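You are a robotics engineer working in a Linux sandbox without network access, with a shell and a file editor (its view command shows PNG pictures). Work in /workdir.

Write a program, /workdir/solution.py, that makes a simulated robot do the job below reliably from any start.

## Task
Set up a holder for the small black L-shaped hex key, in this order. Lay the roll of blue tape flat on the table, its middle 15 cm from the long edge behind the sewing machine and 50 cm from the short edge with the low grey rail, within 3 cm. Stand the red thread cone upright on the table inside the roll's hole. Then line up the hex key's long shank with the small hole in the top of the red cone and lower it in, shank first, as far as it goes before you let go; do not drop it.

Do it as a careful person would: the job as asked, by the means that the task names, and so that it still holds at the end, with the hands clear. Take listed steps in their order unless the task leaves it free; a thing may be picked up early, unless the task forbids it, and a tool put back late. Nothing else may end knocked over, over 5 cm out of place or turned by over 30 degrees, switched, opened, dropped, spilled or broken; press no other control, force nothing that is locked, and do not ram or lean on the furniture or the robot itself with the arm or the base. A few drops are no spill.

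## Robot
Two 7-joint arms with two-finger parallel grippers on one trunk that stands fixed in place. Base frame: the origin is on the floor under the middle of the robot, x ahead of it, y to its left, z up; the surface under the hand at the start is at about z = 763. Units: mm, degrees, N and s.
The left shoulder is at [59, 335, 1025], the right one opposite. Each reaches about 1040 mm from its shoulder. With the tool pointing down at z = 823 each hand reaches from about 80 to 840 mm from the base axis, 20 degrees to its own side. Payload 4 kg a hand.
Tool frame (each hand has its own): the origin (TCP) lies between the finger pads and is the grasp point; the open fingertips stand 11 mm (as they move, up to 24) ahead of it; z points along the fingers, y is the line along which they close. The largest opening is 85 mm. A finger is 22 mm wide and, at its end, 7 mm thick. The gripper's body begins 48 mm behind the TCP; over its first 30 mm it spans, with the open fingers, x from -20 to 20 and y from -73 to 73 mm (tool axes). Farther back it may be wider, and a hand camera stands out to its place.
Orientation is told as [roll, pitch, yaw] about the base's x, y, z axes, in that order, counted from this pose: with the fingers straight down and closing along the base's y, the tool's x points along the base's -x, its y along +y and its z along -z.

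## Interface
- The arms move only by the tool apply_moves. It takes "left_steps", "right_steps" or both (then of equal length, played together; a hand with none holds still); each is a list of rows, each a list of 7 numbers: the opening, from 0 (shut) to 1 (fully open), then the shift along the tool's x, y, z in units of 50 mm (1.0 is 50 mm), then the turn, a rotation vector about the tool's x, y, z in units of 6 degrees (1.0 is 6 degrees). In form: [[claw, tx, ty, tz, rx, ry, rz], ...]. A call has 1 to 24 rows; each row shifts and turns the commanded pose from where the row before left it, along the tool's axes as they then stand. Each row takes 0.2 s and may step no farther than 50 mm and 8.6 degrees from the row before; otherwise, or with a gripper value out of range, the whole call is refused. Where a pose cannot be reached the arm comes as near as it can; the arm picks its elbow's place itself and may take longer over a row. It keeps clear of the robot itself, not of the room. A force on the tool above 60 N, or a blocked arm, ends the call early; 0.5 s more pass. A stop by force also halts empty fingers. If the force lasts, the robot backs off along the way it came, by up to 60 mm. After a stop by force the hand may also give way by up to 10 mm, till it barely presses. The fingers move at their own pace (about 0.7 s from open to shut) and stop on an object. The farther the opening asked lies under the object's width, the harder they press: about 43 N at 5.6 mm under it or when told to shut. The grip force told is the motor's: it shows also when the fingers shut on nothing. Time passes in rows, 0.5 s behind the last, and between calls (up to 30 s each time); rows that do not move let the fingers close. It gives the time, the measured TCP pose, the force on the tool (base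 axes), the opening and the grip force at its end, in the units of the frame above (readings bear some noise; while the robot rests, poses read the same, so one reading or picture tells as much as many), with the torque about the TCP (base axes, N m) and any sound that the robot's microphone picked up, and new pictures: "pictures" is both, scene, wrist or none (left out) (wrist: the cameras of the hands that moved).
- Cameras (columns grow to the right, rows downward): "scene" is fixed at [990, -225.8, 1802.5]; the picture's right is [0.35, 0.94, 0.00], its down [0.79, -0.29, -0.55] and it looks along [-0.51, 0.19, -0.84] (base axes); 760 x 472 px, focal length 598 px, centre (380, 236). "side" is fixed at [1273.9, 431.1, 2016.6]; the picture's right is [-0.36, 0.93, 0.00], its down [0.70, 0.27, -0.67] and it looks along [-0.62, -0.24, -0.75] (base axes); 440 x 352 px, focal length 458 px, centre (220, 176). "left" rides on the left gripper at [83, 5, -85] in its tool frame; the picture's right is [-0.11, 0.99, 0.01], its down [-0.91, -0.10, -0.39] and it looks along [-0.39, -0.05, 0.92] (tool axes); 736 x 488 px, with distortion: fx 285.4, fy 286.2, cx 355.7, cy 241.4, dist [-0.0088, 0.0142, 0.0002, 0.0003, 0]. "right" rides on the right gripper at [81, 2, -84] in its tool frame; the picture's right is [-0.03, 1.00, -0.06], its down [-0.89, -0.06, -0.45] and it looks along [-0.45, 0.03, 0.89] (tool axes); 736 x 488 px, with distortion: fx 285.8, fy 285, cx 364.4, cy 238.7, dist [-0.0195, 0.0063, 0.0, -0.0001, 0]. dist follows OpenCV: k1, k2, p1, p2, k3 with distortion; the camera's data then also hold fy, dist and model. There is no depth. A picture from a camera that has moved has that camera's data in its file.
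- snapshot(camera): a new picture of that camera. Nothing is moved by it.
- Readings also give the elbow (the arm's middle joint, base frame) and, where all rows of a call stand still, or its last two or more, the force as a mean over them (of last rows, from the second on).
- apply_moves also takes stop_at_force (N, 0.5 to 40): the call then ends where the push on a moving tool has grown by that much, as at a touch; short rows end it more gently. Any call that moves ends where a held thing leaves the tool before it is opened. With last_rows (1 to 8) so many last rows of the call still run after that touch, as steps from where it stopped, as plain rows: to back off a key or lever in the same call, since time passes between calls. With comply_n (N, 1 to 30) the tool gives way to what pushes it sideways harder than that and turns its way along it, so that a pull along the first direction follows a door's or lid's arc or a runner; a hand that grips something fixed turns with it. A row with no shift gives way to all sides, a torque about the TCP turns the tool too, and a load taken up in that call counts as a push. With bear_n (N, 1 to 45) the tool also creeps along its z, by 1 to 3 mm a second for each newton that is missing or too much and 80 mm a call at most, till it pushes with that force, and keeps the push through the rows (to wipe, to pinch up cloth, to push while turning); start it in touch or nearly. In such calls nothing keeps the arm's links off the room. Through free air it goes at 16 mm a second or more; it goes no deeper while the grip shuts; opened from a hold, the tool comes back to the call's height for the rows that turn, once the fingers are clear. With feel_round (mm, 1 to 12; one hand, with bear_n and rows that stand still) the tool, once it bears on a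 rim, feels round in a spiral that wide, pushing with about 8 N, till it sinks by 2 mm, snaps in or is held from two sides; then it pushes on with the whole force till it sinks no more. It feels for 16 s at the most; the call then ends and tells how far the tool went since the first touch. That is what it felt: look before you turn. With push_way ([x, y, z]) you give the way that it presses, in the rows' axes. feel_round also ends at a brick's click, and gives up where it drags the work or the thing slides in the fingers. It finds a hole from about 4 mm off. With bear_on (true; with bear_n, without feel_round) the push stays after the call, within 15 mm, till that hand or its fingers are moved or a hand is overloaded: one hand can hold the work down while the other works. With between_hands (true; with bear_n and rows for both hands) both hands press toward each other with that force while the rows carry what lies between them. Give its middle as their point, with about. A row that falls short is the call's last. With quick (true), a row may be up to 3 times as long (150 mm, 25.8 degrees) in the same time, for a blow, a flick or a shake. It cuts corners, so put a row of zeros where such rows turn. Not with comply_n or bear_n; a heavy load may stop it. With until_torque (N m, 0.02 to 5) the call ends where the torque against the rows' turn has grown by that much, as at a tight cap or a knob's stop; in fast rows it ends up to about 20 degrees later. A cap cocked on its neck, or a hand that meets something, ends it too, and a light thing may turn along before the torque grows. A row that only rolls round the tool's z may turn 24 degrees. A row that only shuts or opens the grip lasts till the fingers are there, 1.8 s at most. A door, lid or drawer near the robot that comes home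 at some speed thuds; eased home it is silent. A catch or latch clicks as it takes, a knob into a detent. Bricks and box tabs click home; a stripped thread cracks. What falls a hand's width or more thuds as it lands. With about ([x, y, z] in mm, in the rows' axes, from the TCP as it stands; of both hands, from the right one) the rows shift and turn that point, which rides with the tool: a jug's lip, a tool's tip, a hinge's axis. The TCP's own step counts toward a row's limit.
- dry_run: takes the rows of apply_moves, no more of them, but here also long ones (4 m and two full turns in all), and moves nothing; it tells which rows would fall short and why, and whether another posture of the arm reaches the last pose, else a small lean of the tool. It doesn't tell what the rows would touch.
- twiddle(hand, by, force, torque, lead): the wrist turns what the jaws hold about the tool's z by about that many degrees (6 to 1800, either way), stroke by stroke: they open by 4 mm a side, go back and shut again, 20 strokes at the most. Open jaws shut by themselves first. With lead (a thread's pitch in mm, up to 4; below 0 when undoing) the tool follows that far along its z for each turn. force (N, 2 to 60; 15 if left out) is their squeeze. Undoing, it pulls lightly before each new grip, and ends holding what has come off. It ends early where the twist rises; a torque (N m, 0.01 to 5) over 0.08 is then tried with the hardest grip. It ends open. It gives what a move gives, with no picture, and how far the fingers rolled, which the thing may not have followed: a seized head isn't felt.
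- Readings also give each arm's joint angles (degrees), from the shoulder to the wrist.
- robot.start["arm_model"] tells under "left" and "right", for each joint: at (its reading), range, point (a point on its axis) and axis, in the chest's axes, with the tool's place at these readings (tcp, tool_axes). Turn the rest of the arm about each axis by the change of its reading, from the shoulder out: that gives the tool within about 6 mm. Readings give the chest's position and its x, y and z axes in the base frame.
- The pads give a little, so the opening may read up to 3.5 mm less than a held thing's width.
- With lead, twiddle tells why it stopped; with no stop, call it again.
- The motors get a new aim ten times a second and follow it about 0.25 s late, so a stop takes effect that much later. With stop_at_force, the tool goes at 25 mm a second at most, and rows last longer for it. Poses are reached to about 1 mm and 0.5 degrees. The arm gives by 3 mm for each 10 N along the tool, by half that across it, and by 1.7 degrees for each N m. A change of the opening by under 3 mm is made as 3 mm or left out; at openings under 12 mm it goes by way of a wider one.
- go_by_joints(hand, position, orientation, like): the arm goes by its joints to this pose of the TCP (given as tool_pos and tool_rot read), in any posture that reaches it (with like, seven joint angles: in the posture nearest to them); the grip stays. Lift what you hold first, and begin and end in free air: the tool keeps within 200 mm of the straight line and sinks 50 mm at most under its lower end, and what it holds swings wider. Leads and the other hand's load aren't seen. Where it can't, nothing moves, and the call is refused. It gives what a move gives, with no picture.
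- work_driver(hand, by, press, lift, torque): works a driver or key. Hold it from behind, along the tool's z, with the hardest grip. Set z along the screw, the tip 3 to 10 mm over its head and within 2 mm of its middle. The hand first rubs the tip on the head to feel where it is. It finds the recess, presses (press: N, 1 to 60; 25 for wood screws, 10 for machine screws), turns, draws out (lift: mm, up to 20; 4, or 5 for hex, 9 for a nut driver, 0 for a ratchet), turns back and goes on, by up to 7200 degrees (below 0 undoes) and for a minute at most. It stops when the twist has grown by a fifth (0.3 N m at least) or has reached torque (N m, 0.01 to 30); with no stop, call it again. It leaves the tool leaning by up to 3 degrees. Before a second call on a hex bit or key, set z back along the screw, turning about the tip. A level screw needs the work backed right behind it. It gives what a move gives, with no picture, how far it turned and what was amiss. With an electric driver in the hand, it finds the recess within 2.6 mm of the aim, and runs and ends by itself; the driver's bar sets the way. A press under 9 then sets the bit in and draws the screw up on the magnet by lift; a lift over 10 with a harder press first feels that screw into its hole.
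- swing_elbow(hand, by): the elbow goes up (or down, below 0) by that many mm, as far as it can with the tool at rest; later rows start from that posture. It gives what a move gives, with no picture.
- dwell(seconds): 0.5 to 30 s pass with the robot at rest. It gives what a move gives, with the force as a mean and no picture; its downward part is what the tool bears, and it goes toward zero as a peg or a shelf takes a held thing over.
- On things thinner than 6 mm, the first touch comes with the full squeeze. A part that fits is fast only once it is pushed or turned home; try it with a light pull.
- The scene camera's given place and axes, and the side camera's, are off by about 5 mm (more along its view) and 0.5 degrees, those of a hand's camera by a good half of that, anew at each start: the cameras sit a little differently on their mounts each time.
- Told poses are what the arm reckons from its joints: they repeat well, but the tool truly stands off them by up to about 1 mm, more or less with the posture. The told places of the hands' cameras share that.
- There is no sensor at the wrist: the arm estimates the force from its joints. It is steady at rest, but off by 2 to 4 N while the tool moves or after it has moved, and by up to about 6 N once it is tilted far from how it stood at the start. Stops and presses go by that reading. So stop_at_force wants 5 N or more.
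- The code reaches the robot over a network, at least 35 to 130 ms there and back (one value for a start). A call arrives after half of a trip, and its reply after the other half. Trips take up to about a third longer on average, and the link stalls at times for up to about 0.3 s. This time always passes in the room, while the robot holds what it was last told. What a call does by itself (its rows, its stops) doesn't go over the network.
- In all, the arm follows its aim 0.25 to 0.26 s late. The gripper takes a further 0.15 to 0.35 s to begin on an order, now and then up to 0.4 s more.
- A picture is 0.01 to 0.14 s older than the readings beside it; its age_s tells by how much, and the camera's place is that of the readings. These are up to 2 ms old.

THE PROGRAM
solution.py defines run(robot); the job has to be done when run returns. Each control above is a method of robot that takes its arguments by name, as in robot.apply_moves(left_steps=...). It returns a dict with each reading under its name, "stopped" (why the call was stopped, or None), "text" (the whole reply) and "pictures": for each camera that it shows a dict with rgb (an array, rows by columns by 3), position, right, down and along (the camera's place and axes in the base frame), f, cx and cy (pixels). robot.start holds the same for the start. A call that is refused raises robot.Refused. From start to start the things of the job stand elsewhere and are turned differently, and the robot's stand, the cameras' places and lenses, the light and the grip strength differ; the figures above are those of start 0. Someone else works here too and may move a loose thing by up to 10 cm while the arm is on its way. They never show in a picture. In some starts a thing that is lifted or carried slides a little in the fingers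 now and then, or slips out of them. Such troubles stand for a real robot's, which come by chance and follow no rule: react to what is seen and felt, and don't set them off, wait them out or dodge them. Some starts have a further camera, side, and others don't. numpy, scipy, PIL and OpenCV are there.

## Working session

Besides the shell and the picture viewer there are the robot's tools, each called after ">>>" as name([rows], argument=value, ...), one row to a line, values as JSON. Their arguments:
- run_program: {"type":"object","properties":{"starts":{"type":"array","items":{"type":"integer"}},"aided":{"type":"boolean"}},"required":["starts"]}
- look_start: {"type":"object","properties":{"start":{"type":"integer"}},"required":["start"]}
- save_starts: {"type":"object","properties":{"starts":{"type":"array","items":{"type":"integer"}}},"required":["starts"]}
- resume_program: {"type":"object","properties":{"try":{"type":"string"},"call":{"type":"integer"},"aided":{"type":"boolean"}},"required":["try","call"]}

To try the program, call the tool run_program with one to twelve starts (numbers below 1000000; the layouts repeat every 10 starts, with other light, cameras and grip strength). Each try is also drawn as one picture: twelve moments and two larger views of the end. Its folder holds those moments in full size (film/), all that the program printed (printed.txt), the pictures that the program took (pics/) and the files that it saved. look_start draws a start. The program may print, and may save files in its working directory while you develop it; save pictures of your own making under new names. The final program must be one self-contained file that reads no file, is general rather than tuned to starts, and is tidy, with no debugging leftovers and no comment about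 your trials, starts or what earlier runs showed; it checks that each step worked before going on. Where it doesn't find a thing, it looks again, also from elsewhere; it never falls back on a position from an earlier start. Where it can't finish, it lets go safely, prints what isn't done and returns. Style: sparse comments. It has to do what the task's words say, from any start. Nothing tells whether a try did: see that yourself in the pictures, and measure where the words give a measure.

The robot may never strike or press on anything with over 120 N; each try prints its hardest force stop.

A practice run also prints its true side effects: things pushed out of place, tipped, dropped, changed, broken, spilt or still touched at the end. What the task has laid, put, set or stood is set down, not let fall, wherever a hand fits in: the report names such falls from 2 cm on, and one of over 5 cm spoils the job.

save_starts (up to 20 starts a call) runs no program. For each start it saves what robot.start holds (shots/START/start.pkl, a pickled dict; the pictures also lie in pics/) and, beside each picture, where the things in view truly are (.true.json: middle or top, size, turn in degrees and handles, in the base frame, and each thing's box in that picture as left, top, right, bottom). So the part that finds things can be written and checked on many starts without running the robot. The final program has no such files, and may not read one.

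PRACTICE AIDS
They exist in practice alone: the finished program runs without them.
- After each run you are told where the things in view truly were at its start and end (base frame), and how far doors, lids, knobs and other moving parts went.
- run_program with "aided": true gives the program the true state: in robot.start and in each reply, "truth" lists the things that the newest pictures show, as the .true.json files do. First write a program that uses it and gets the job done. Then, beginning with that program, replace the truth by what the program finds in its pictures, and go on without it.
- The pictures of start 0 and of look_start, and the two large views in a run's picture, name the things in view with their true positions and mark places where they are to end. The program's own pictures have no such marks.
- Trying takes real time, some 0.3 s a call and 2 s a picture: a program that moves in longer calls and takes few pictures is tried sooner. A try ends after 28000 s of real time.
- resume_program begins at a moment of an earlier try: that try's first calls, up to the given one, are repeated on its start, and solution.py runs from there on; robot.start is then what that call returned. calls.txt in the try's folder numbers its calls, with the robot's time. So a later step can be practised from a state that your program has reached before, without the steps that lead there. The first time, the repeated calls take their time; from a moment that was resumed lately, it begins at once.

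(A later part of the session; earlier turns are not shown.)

View /workdir/runs/006_start6/film.png

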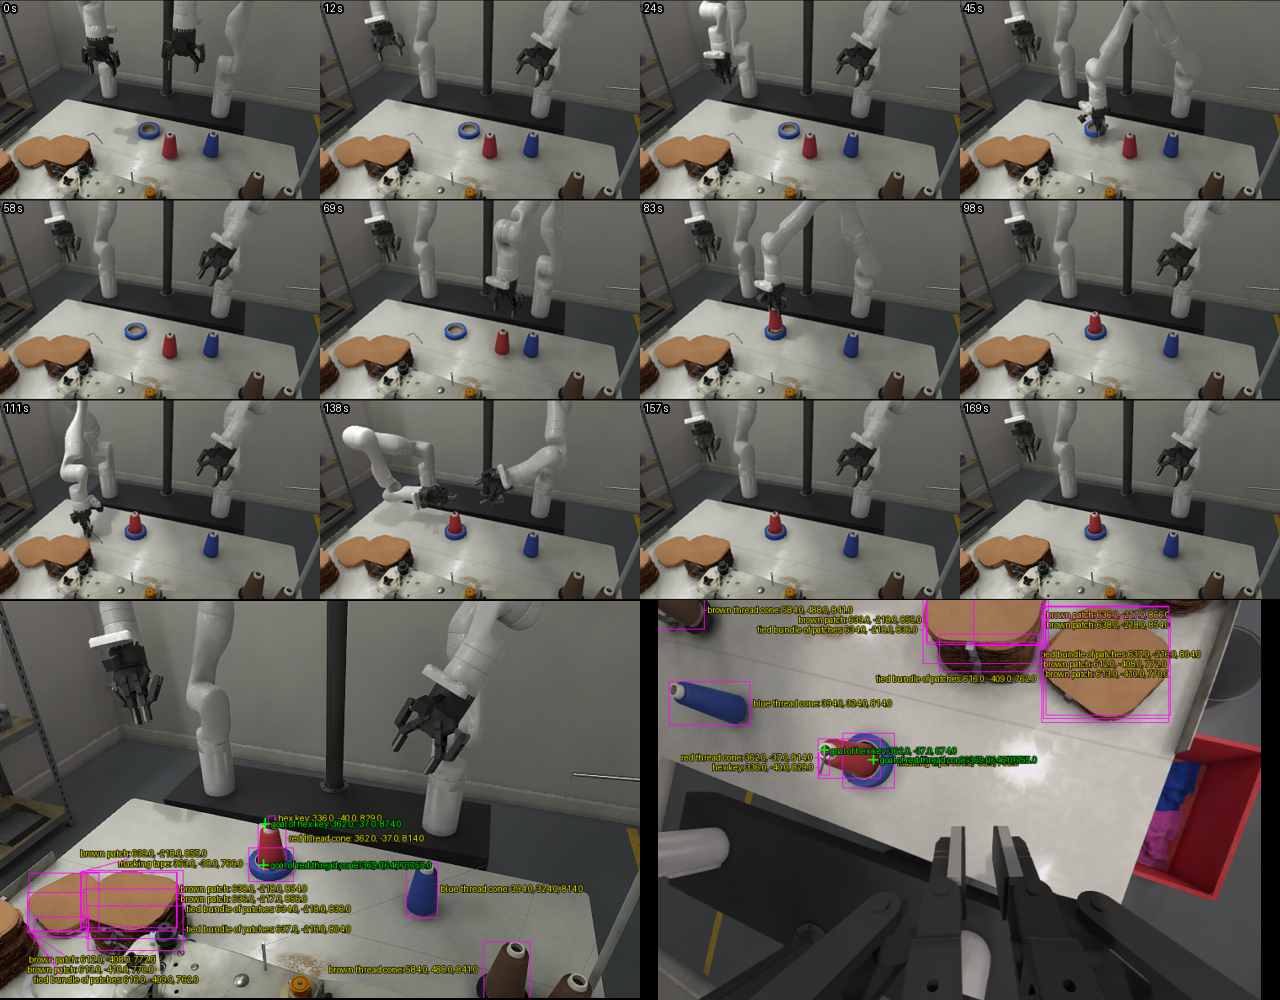

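```bash
cd /workdir && sed -n '/insert_key/,$p' runs/006_start1/dev.txt | grep -v "^   #" | cut -c1-190 | head -24; echo ...; tail -42 runs/006_start1/dev.txt | cut -c1-200; grep -n "ERR" runs/006_start[01]/dev.txt | grep -i goal; sed -n '/insert_key/,$p' runs/006_start0/dev.txt | grep -v "^   #" | cut -c1-190 | sed 's/ at \[[^]]*\]//'
```

```text
== insert_key
 locate 1 hex key at [ 439.5 -128.4  753.6] size [94.2 34.5] tilt 90.0  ERR [26.5 18.6  0.6] true tilt 0 size 95.0
 locate 1 hex key at [ 441.7 -131.6  753.6] size [90.7 39.9] tilt 90.0  ERR [28.7 15.4  0.6] true tilt 0 size 95.0
 close_in False hex key at [ 441.7 -131.6  753.6] size [90.7 39.9] tilt 90.0  ERR [28.7 15.4  0.6] true tilt 0 size 95.0
 locate 1 hex key at [ 439.3 -128.7  753.6] size [94.1 34.5] tilt 90.0  ERR [26.3 18.3  0.6] true tilt 0 size 95.0
 locate 1 hex key at [ 413.1 -149.   753.6] size [92.4 34.5] tilt 90.0  ERR [ 0.1 -2.   0.6] true tilt 0 size 95.0
 close_in False hex key at [ 413.1 -149.   753.6] size [92.4 34.5] tilt 90.0  ERR [ 0.1 -2.   0.6] true tilt 0 size 95.0
 locate 1 hex key at [ 439.4 -128.4  753.6] size [94.1 34.5] tilt 90.0  ERR [26.4 18.6  0.6] true tilt 0 size 95.0
 close_in False hex key at [ 439.4 -128.4  753.6] size [94.1 34.5] tilt 90.0  ERR [26.4 18.6  0.6] true tilt 0 size 95.0
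 locate 1 hex key at [ 439.5 -128.4  753.6] size [94.1 34.5] tilt 90.0  ERR [26.5 18.6  0.6] true tilt 0 size 95.0
 locate 1 hex key at [ 413.7 -148.7  753.6] size [92.5 34.5] tilt 90.0  ERR [ 0.7 -1.7  0.6] true tilt 0 size 95.0
 close_in False hex key at [ 413.7 -148.7  753.6] size [92.5 34.5] tilt 90.0  ERR [ 0.7 -1.7  0.6] true tilt 0 size 95.0
 locate 1 hex key at [ 439.4 -128.5  753.6] size [94.1 34.5] tilt 90.0  ERR [26.4 18.5  0.6] true tilt 0 size 95.0
 close_in False hex key at [ 439.4 -128.5  753.6] size [94.1 34.5] tilt 90.0  ERR [26.4 18.5  0.6] true tilt 0 size 95.0
!! SETBACK the hex key does not stay in place
== recover
== survey
 locate 2 roll at [664.5 -52.4 765.1] size [59.3] tilt 0.0  ERR [-0.5 -1.4  0.1] true tilt 0 size 117.0
 locate 2 red cone at [666.6 -50.8 811.2] size [118.] tilt 0.0  ERR [ 2.6 -0.8  0.2] true tilt 0 size 68.0
 locate 2 hex key at [ 451.6 -214.1  753.6] size [93.5 34.5] tilt 90.0  ERR [ 38.6 -67.1   0.6] true tilt 0 size 95.0
== insert_key
 locate 1 hex key at [ 448.  -141.9  753.6] size [93.5 34.5] tilt 90.0  ERR [35.   5.1  0.6] true tilt 0 size 95.0
 close_in False hex key at [ 448.  -141.9  753.6] size [93.5 34.5] tilt 90.0  ERR [35.   5.1  0.6] true tilt 0 size 95.0
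 locate 1 hex key at [ 439.3 -128.1  753.6] size [94.3 34.5] tilt 90.0  ERR [26.3 18.9  0.6] true tilt 0 size 95.0
...
   #179 apply right t 315.9 [ 418.5 -128.9  895.1] F [-1.3, 1.5, 1.0] w 20.4 0.0 q [ 29.  24.   1. 106.  -1.  50. -84.]  
 locate 1 hex key at [ 439.3 -128.6  753.6] size [94.1 34.5] tilt 90.0  ERR [26.3 18.4  0.6] true tilt 0 size 95.0
   #181 apply right t 317.4 [ 420.  -128.8  826.1] F [-1.0, 1.4, -0.3] w 20.4 0.1 q [ 30.  32.   1. 111.  -1.  38. -84.]  
 locate 1 hex key at [ 440.7 -130.4  753.6] size [92.3 34.5] tilt 90.0  ERR [27.7 16.6  0.6] true tilt 0 size 95.0
   #183 apply right t 318.5 [ 420.7 -130.4  823.9] F [-1.9, 1.6, -0.1] w 20.4 0.1 q [ 30.  32.   1. 111.  -1.  37. -83.]  
   #184 apply right t 319.5 [ 421.3 -130.8  791.2] F [-0.7, 0.9, 0.5] w 20.4 0.0 q [ 29.  36.   1. 112.  -1.  32. -83.]  
   #185 apply right t 322.8 [ 421.  -130.4  775.8] F [-0.4, 0.9, 1.2] w 20.4 0.0 q [ 29.  38.   1. 113.  -2.  30. -83.]  stopped in row 13 (right hand): the force on the tool changed by as much as was
 feel short 8.0
 close_in False hex key at [ 443.5 -136.4  753.6] size [92.3 34.5] tilt 90.0  ERR [ 36.5 106.6   0.6] true tilt 0 size 95.0
   #187 apply right t 325.2 [ 421.1 -130.9  982.9] F [-1.3, -0.3, -1.0] w 20.4 0.2 q [ 30.  18.   2.  98.  -1.  65. -83.]  
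   #188 go_by right t 326.1 [ 423.7 -136.2  982.7] F [-1.6, 1.2, -0.5] w 20.4 0.0 q [ 28.  18.   0.  98.  -0.  65. -84.] dq 0 
   #189 apply right t 327.4 [ 423.6 -136.   894.5] F [-2.3, 0.0, 1.1] w 20.4 0.1 q [ 29.  24.   1. 106.   0.  50. -85.]  
 locate 1 hex key at [ 407.6 -243.7  753.6] size [93.5 34.5] tilt 90.0  ERR [ 0.6 -0.7  0.6] true tilt 0 size 95.0
 close_in False hex key at [ 407.6 -243.7  753.6] size [93.5 34.5] tilt 90.0  ERR [ 0.6 -0.7  0.6] true tilt 0 size 95.0
   #191 apply right t 329.0 [ 423.4 -136.   983.3] F [-0.9, -0.1, -1.1] w 20.4 0.1 q [ 29.  18.   1.  97.   0.  65. -85.]  
   #192 go_by right t 333.7 [ 370.2 -212.7  981.9] F [-1.5, 1.2, -1.0] w 20.4 0.0 q [-31.  18. -65. 109.  18.  64.  -7.] dq 5 
   #193 apply right t 335.0 [ 371.5 -212.7  895.9] F [-0.8, 0.9, 0.6] w 20.4 0.0 q [-22.  26. -57. 119.  29.  50. -18.]  
 locate 1 hex key at [ 407.3 -243.8  753.6] size [92.7 34.7] tilt 90.0  ERR [ 0.3 -0.8  0.6] true tilt 0 size 95.0
   #195 apply right t 336.6 [ 369.6 -213.7  825.7] F [-1.2, 0.6, 0.4] w 20.4 0.2 q [-13.  33. -46. 124.  39.  38. -27.]  
 locate 1 hex key at [ 407.6 -243.4  753.6] size [92.6 34.6] tilt 90.0  ERR [ 0.6 -0.4  0.6] true tilt 0 size 95.0
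   #197 apply right t 337.6 [ 371.1 -213.2  824.5] F [-2.0, 0.5, 0.1] w 20.4 0.0 q [-13.  33. -46. 124.  40.  38. -27.]  
   #198 apply right t 338.7 [ 370.8 -212.6  790.6] F [-1.2, 1.7, 0.9] w 20.4 0.0 q [ -8.  37. -39. 126.  45.  32. -32.]  
   #199 apply right t 341.9 [ 370.6 -212.3  775.9] F [-1.8, 0.2, 0.9] w 20.4 0.0 q [ -6.  38. -37. 127.  49.  29. -36.]  stopped in row 13 (right hand): the force on the tool changed by as much as was
 feel short 8.1
 close_in True hex key at [ 408.  -243.2  753.7] size [92.2 34.8] tilt 90.0  ERR [ 1.  -0.2  0.7] true tilt 0 size 95.0
   #201 apply right t 343.9 [ 370.6 -212.3  775.9] F [-1.5, 0.3, 0.4] w 2.4 85.4 q [ -6.  38. -37. 127.  49.  29. -36.]  
   #202 apply right t 345.1 [ 370.3 -211.9  793.8] F [-0.2, -0.4, -1.5] w 2.4 85.9 q [ -8.  36. -40. 126.  46.  32. -33.]  
 hold hex key at [ 406.  -243.5  772.2] size [92.2 34.8] tilt 91.0  ERR [-1.  -0.5  0.2] true tilt 0 size 95.0 shares ['0.89'] moved [-1.4 -0.2  0.5] [-1.  -1.2  0.3]
!! SETBACK there is no way to carry the hex key
== recover
 locate 2 roll NONE
 locate 2 red cone at [663.9 -56.4 811.1] size [118.] tilt 0.0  ERR [-0.1 -6.4  0.1] true tilt 0 size 68.0
   #206 apply right t 346.6 [ 370.9 -211.5  793.5] F [0.0, -0.6, -0.6] w 0.0 64.4 q [ -8.  36. -40. 126.  46.  32. -33.]  stopped in row 2 (right hand): the held thing left the tool; the commanded pos
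!! SETBACK the right hand did not get where it was sent: stopped in row 2 (right hand): the held thing left the tool; the commanded pose is now the measured one
   #207 apply right t 348.6 [ 371.4 -211.6  778.7] F [-0.8, 0.5, -0.2] w 0.0 64.3 q [ -6.  38. -37. 127.  48.  30. -36.]  stopped in row 7 (right hand): the force on the tool changed by as much as was
   #208 apply right t 349.8 [ 372.3 -211.6  778.5] F [-1.9, 0.1, 0.9] w 0.0 64.4 q [ -6.  38. -37. 127.  48.  30. -36.]  stopped in row 3 (right hand): the force on the tool changed by as much as was 
 feel short 26.4
   #209 apply right t 351.4 [ 371.3 -212.1  778.2] F [-1.0, -0.1, -0.3] w 20.0 0.2 q [ -6.  38. -37. 127.  48.  30. -36.]  
   #210 apply right t 352.8 [ 370.8 -211.4  823.6] F [-0.7, -0.2, -0.8] w 20.0 0.1 q [-12.  33. -45. 125.  40.  37. -28.]  
   #211 apply right t 354.7 [ 369.8 -212.   981.3] F [-1.3, 0.6, -1.4] w 20.0 0.0 q [-31.  17. -64. 110.  17.  63.  -7.]  
   #212 go_by right t 358.4 [ 445.6 -239.9 1095.5] F [-1.8, -1.1, -1.3] w 20.0 0.1 q [ -4. -11.   1. 120. -34.  42.  41.] dq 1 
cpu 11.797351602
runs/006_start0/dev.txt:14:goal ERR [-4.   0.5 -0.1] [(array([ 0.1, -0.7,  4.3]), np.float64(0.9487179487179487)), (array([-0.2,  2.4, -2.1]), np.float64(0.9487179487179487))]
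runs/006_start1/dev.txt:14:goal ERR [-5.  -1.1  0.1] [(array([2.8, 2.7, 4.6]), np.float64(0.9487179487179487)), (array([ 2. ,  0.2, -2.6]), np.float64(0.7948717948717948))]
== insert_key
 locate 1 hex key size [92.9 34.5] tilt 90.0  ERR [-0.7 -0.1  0.4] true tilt 0 size 95.0
 locate 1 hex key size [93.1 35. ] tilt 90.0  ERR [-0.9  0.1  0.4] true tilt 0 size 95.0
 feel short 8.2
 close_in True hex key size [93.  34.7] tilt 90.0  ERR [-0.9  0.1  0.6] true tilt 0 size 95.0
 hold hex key size [93.  34.7] tilt 89.2  ERR [-1.5  0.5  0.6] true tilt 0 size 95.0 shares ['1.00'] moved [ 0.8 -0.7 -0.6] [0.9 0.6 0.3]
 hold hex key size [93.  34.7] tilt 0.4  ERR [ 1.4 -0.9  0.7] true tilt 89 size 95.0 shares ['0.83'] moved [-0.   0.1 -0.7] [0.1 0.4 0.3]
 cone_in red cone size [119.6] tilt 0.1  ERR [-1.1 10.7  0.8] true tilt 0 size 68.0
== lower_key
 hold hex key size [93.  34.7] tilt 0.9  ERR [-0.5  1.2  0.3] true tilt 89 size 95.0 shares ['0.94', '0.97'] moved [-1.4 -0.1  3.4] [-0.7 -2.3 -0.3]
 cone_in red cone size [119.9] tilt 0.5  ERR [0.9 0.5 0.9] true tilt 0 size 68.0
 feel short 0.0
 hold hex key size [93.  34.7] tilt 1.5  ERR [-0.2  1.   0.2] true tilt 89 size 95.0 shares ['0.92', '0.97'] moved [-0.5  0.   0.5] [-1.1 -0.4 -0.4]
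 cone_in red cone size [119.4] tilt 0.6  ERR [0.7 1.2 0.7] true tilt 0 size 68.0
 feel short 0.0
 hold hex key size [93.  34.7] tilt 0.4  ERR [-0.4  0.9  0.1] true tilt 91 size 95.0 shares ['0.94', '0.97'] moved [0.1 0.  0.4] [-0.4 -0.2 -0.1]
 feel short 0.0
 hold hex key size [93.  34.7] tilt 1.8  ERR [-1.   1.8  0.4] true tilt 91 size 95.0 shares ['0.83', '0.89'] moved [ 0.   0.1 -0. ] [ 1.3 -0.1  0.6]
 feel short 0.0
 feel short 5.7
== release_key
== survey
 locate 2 roll size [57.4] tilt 0.0  ERR [-0.2 -0.1  0.2] true tilt 0 size 114.0
 locate 2 red cone size [118.] tilt 0.0  ERR [-0.2  1.7 -0. ] true tilt 0 size 68.0
 locate 2 hex key NONE
 seated True
cpu 5.887115385
```

```bash
cd /workdir && ls -la . dev && wc -l dev/p*.py && cat dev/build.sh && cat dev/p1_base.py dev/p2_view.py
```

```text
.:
total 104
drwxr-xr-x  8 agent agent  4096 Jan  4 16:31 .
drwxr-xr-x 22 root  root   4096 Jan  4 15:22 ..
drwxr-xr-x  2 agent agent  4096 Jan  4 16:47 __pycache__
drwxr-xr-x  2 agent agent  4096 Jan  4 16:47 dev
drwxr-xr-x  2 agent agent  4096 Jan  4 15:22 pics
drwxr-xr-x  9 agent agent  4096 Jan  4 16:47 runs
drwxr-xr-x 42 agent agent  4096 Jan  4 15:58 shots
-rw-r--r--  1 agent agent 71397 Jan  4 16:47 solution.py
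drwxr-xr-x  3 agent agent  4096 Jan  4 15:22 start0

dev:
total 7972
drwxr-xr-x 2 agent agent    4096 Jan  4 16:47 .
drwxr-xr-x 8 agent agent    4096 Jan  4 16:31 ..
-rwxr-xr-x 1 agent agent     164 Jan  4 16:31 build.sh
-rw-r--r-- 1 agent agent    3105 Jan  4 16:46 common.py
-rw-r--r-- 1 agent agent    1801 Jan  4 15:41 e1.py
-rw-r--r-- 1 agent agent    3641 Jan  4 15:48 e2.py
-rw-r--r-- 1 agent agent      16 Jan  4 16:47 few.py
-rw-r--r-- 1 agent agent    1796 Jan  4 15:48 kin0.py
-rw-r--r-- 1 agent agent    3697 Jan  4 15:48 lib0.py
-rw-r--r-- 1 agent agent 1241735 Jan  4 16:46 m1.png
-rw-r--r-- 1 agent agent 1799194 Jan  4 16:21 m2.png
-rw-r--r-- 1 agent agent 3175515 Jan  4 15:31 m3.png
-rw-r--r-- 1 agent agent     622 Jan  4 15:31 mont.py
-rw-r--r-- 1 agent agent    2723 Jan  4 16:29 p1_base.py
-rw-r--r-- 1 agent agent    8757 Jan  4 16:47 p2_view.py
-rw-r--r-- 1 agent agent   20290 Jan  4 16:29 p3_things.py
-rw-r--r-- 1 agent agent    5152 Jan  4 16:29 p4_kin.py
-rw-r--r-- 1 agent agent    9339 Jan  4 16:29 p5_arms.py
-rw-r--r-- 1 agent agent   21268 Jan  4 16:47 p6_job.py
-rw-r--r-- 1 agent agent     209 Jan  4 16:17 pk.py
-rw-r--r-- 1 agent agent    1226 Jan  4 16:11 t_bias.py
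-rw-r--r-- 1 agent agent    1499 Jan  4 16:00 t_cal.py
-rw-r--r-- 1 agent agent     449 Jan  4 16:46 t_cam.py
-rw-r--r-- 1 agent agent    1381 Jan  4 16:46 t_cam2.py
-rw-r--r-- 1 agent agent     651 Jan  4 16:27 t_dbg.py
-rw-r--r-- 1 agent agent    1241 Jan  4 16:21 t_find.py
-rw-r--r-- 1 agent agent     877 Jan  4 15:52 t_fing.py
-rw-r--r-- 1 agent agent    1269 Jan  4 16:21 t_fp.py
-rw-r--r-- 1 agent agent     674 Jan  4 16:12 t_kin.py
-rw-r--r-- 1 agent agent    1872 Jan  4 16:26 t_plan.py
-rw-r--r-- 1 agent agent    1999 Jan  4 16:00 t_prof.py
-rw-r--r-- 1 agent agent    3852 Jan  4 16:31 tail.py
-rw-r--r-- 1 agent agent     901 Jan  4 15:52 view0.py
-rw-r--r-- 1 agent agent 1750492 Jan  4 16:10 z.png
-rw-r--r-- 1 agent agent     758 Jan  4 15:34 zoom.py
   92 dev/p1_base.py
  185 dev/p2_view.py
  439 dev/p3_things.py
  107 dev/p4_kin.py
  194 dev/p5_arms.py
  454 dev/p6_job.py
    4 dev/pk.py
 1475 total
#!/bin/sh
cd /workdir
cat dev/p[0-9]_*.py > solution.py
[ "$1" = final ] || cat dev/tail.py $1 >> solution.py
python -m py_compile solution.py && wc -l solution.py
"""Sets up the hex key's holder: tape roll to its place, red cone into the roll, key into the cone.

Units are mm, degrees and N, in the base frame. A pose is a pair (position, axes as columns).
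"""
from contextlib import suppress
from dataclasses import dataclass, replace
from functools import cached_property, partial
from itertools import islice, product

import cv2
import numpy as np
from scipy.ndimage import binary_dilation, gaussian_filter1d, map_coordinates
from scipy.spatial import cKDTree
from scipy.spatial.transform import Rotation

STEPS = ("laying the roll in its place", "standing the cone in the roll", "lowering the key into the cone")
GOAL_FROM_RAIL_EDGE = 500.0
GOAL_FROM_BACK_EDGE = 150.0
MOST_ROUNDS = 16

ROUGH_TABLE_Z = 760.0
STRIP = (1220.0, 480.0)  # the part of the table behind the sewing machine
# Kept out of, as (from along, from inward, up to height): the work beside the machine, the machine, its thread stand.
FIXTURES = ((0.0, 480.0, 160.0), (470.0, 480.0, 350.0), (1000.0, 250.0, 900.0))
TRAVEL_HEIGHT = 230.0
LEAST_GAP, AMPLE_GAP = 6.0, 30.0
SWINGS = (0, 20, -20, 40, -40, 60, -60)  # of the elbow, from straight up

FULL_OPENING = 85.0
TOUCH_FORCE = 6.0
UP = np.array([0.0, 0.0, 1.0])
TOOL_DOWN = np.diag([-1.0, 1.0, -1.0])
NOWHERE = (np.zeros(3), np.eye(3))


class Setback(Exception):
    """A step did not work; the scene has to be looked at again."""


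# ---------------------------------------------------------------- geometry

def norm(v):
    return np.linalg.norm(v, axis=-1)


def unit(v):
    v = np.asarray(v, float)
    return v / np.maximum(norm(v), 1e-9)[..., None]


def level(v):
    return np.asarray(v, float) * [1, 1, 0]


def heading(degrees):
    a = np.radians(degrees)
    return np.stack([np.cos(a), np.sin(a), np.zeros_like(a)], -1)


def spin(degrees_vector):
    return Rotation.from_rotvec(degrees_vector, degrees=True).as_matrix()


def angle(a, b):
    return np.degrees(np.arccos(np.clip(unit(a) @ unit(b), -1, 1)))


def swing_onto(a, b):
    return spin(unit(np.cross(a, b)) * angle(a, b))


def axes(z, x):
    z = unit(z)
    x = unit(x - z * (x @ z))
    return np.column_stack([x, np.cross(z, x), z])


def downward(way, lean):
    """Tool axes with the camera on that side, and the fingers leaning that way from straight down."""
    return axes(np.tan(np.radians(lean)) * way - UP, way)


def spokes(axis, count):
    other = heading(0.0) if abs(axis[0]) < 0.8 else heading(90.0)
    return heading(np.arange(count) * 360.0 / count) @ axes(axis, other).T


def tip_reach(opening):
    """How far the fingertips stand ahead of the TCP."""
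    return np.interp(opening, [0, 15, 30, 45, 60, 72, 85], [24.2, 24.0, 23.2, 21.4, 18.5, 15.2, 11.0])


# ---------------------------------------------------------------- pictures

class View:
    """A picture with its camera. mount corrects the camera's told place, in its own axes."""

    def __init__(self, picture, mount=(0.0, 0.0, 0.0), weight=1.0):
        self.axes = np.array([picture[k] for k in ("right", "down", "along")], float)
        self.place = np.asarray(picture["position"], float) + np.asarray(mount) @ self.axes
        self.focal = np.array([picture["f"], picture.get("fy", picture["f"])], float)
        self.centre = np.array([picture["cx"], picture["cy"]], float) - 0.5
        self.dist = np.asarray(picture.get("dist", np.zeros(5)), float)
        self.weight, self.lines = weight, {}
        rgb = cv2.GaussianBlur(np.asarray(picture["rgb"], np.float32), (0, 0), 0.6)
        self.size = np.array(rgb.shape[1::-1])
        some = rgb[::4, ::4].reshape(-1, 3)
        low = some.min(1)
        pale = some[(low >= 0.7 * np.percentile(low, 95)) & (low > 0.55 * some.max(1))]
        self.rgb = rgb / (np.median(pale, 0) if len(pale) else np.float32(180))

    def project(self, points):
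        local = (np.asarray(points) - self.place) @ self.axes.T
        depth = np.maximum(local[..., 2], 1.0)
        x, y = local[..., 0] / depth, local[..., 1] / depth
        k1, k2, p1, p2, k3 = self.dist
        r2 = np.minimum(x * x + y * y, 3.2)
        gain = 1 + r2 * (k1 + r2 * (k2 + r2 * k3)) + 2 * np.clip(p1 * y + p2 * x, -0.02, 0.02)
        return np.stack([x * gain + p2 * r2, y * gain + p1 * r2], -1) * self.focal + self.centre

    def on_plane(self, pixel, z):
        ray = np.append((pixel - self.centre) / self.focal, 1.0)
        for _ in range(5):
            ray[:2] += (pixel - self.project(self.place + 100 * ray @ self.axes)) / self.focal
        ray = ray @ self.axes
        return self.place + ray * (z - self.place[2]) / min(ray[2], -1e-3)

    def covers(self, pixels, margin=2):
        return np.all((pixels >= margin) & (pixels <= self.size - 1 - margin), -1)

    def pixels_per_mm(self, point):
        return self.focal[0] / max((point - self.place) @ self.axes[2], 20.0)

    def seen_at(self, image, points):
        return sample(image, self.project(points), "constant")

    @cached_property
    def bright(self):
        return self.rgb.max(2)

    @cached_property
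    def blueness(self):
        r, g, b = np.moveaxis(self.rgb, 2, 0)
        return np.maximum((b - r - np.maximum(g - b, 0)) / (b + r + 0.15), 0)

    @cached_property
    def redness(self):
        r, g, b = np.moveaxis(self.rgb, 2, 0)
        return np.maximum((r - np.maximum(g, b) - np.maximum(g - b, 0)) / (r + g + 0.12), 0.06)

    @cached_property
    def bare(self):
        """1 where the picture looks like the pale table top."""
        low = self.rgb.min(2)
        return ((low > 0.4) & (low > 0.72 * self.bright)).astype(np.float32)

    def dark_lines(self, width):
        """Contrast of dark lines up to that many pixels wide."""
        width = round(width)
        if width not in self.lines:
            beside = closed(self.bright, width)
            self.lines[width] = cv2.GaussianBlur((beside - self.bright) / (beside + 0.1), (0, 0), max(0.3 * width, 0.4))
        return self.lines[width]


def closed(image, width):
    size = 2 * int(width * 0.6 + 3) + 1
    return cv2.morphologyEx(image, cv2.MORPH_CLOSE, cv2.getStructuringElement(cv2.MORPH_ELLIPSE, (size, size)))


def sample(image, pixels, mode="nearest"):
    return map_coordinates(image, [pixels[..., 1], pixels[..., 0]], order=1, mode=mode)


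def peaks(scores):
    """Sub-sample index of the highest value in each row."""
    rows = np.arange(len(scores))
    at = np.clip(scores.argmax(1), 1, scores.shape[1] - 2)
    a, b, c = scores[rows, at - 1], scores[rows, at], scores[rows, at + 1]
    return at + np.clip(0.5 * (c - a) / np.maximum(2 * b - a - c, 1e-9), -1, 1)


def find_edges(view, image, pixels, normals, reach, least):
    """Offsets along the normals to where the image falls off, and which of them count."""
    steps = np.arange(-reach - 2, reach + 2.25, 0.5)
    values = sample(image, pixels[:, None] + normals[:, None] * steps[:, None])
    drop = values[:, :-8] - values[:, 8:]
    rough = steps[4:-4][(drop * (1 - 0.3 * (steps[4:-4] / reach) ** 2)).argmax(1)]
    near = rough[:, None] + np.arange(-4, 4.25, 0.5)
    across = pixels[:, None] + normals[:, None] * near[..., None]
    colours = np.stack([sample(view.rgb[..., k], across) for k in range(3)], -1)
    change = colours[:, 11] - colours[:, 5]
    slope = (gaussian_filter1d(colours, 1.0, axis=1, order=1) * change[:, None]).sum(-1)
    offsets = rough - 2 + 0.5 * peaks(slope[:, 4:13])
    return offsets, (drop.max(1) > least) & view.covers(pixels, reach)


def find_ridges(view, image, pixels, normals, reach, least):
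    steps = np.arange(-reach, reach + 0.25, 0.5)
    values = sample(image, pixels[:, None] + normals[:, None] * steps[:, None])
    offsets = -reach + 0.5 * peaks(values)
    return offsets, (values.max(1) > least) & (abs(offsets) < reach - 0.5) & view.covers(pixels, reach)


@dataclass
class Outline:
    """Model points (by index) to be matched in one view, along normals in its picture."""
    index: np.ndarray
    normals: np.ndarray
    image: np.ndarray
    least: float
    find: object = find_edges
    weight: float = 1.0


def picture_normals(view, points, along, outward):
    pixels = view.project(points)
    normals = unit(view.project(points + along) - pixels)[:, ::-1] * [1, -1]
    side = ((view.project(points + outward) - pixels) * normals).sum(1)
    return normals * np.where(side < 0, -1, 1)[:, None]


def fit(points_of, outlines_of, views, spread, reaches):
    """Fits a model's parameters (0 at first, with that spread) to its outlines in the views.

    Returns them and, for each view, the share of the outline that lies where the model has it.
    """
    spread = np.asarray(spread, float)
    x = np.zeros(len(spread))
    for reach_mm in reaches:
        points = points_of(x)
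        nudged = np.array([points_of(x + 0.01 * step) for step in np.diag(spread)])
        slopes, gaps, weights, owners = [], [], [], []
        for k, view in enumerate(views):
            pixels = view.project(points)
            motion = (view.project(nudged) - pixels) * 100
            reach = float(np.clip(np.ceil(reach_mm * view.pixels_per_mm(points.mean(0))), 3, 40))
            for o in outlines_of(x, view):
                gap, found = o.find(view, o.image, pixels[o.index], o.normals, reach, o.least)
                slopes.append((motion[:, o.index] * o.normals).sum(-1).T)
                gaps.append(gap)
                weights.append(found * o.weight * view.weight)
                owners.append(np.full((len(gap), 2), (k, reach)))
        slopes, gaps, weights, owners = map(np.concatenate, (slopes, gaps, weights, owners))
        left = gaps
        for share in (0.6, 0.4, 0.25, 0.15, 0.15):
            w = weights / (1 + (left / np.maximum(share * owners[:, 1], 0.8)) ** 2) ** 2
            step = np.linalg.solve(slopes.T * w @ slopes + np.eye(len(x)), slopes.T @ (w * gaps) - x / spread)
            left = gaps - slopes @ step
        x = x + step * spread
    matched = (weights > 0) & (abs(left) < 2.0)
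    return x, [matched[owners[:, 0] == k].mean() for k in range(len(views))]


def calibrate(view, tool):
    """The correction to a hand camera's told place, from where its picture shows the open pads."""
    edges = [((9.7, 44.0, 10.8), (9.7, 49.0, 10.8), (1, 0, 0), 10),
             ((6.5, 41.9, 10.8), (-6.0, 41.9, 10.8), (0, -1, 0), 10),
             ((-11.1, 42.6, 5.0), (-11.1, 42.6, -20.0), (0, -1, 0), 14),
             ((9.7, 50.0, 9.5), (9.7, 50.0, 3.0), (0, 1, 0), 5)]
    points, along, outward = (np.concatenate(part) for part in zip(*[
        (np.linspace(a, b, n), np.tile(unit(np.subtract(b, a)), (n, 1)), np.tile(out, (n, 1)))
        for a, b, out, n in edges]))
    points, along, outward = (np.concatenate([p, p * [1, -1, 1]]) @ tool[1].T for p in (points, along, outward))
    points = points + tool[0]
    dark = -np.log(view.bright + 0.1)
    normals = picture_normals(view, points, along, outward)
    shifts = np.array(list(product(np.arange(-9, 9.1, 0.75), np.arange(-9, 9.1, 0.75), np.arange(-18, 18.1, 1.5))))
    pixels = view.project(points - (shifts @ view.axes)[:, None])
    drop = sample(dark, pixels - 2 * normals) - sample(dark, pixels + 2 * normals)
    rough = shifts[np.clip(drop, -0.1, 0.6).mean(1).argmax()]
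    fine, shares = fit(lambda x: points - (rough + x) @ view.axes,
                       lambda x, _: [Outline(np.arange(len(points)), normals, dark, 0.15)],
                       [view], [3, 3, 3], (1, 1))
    return rough + fine, shares[0]
```

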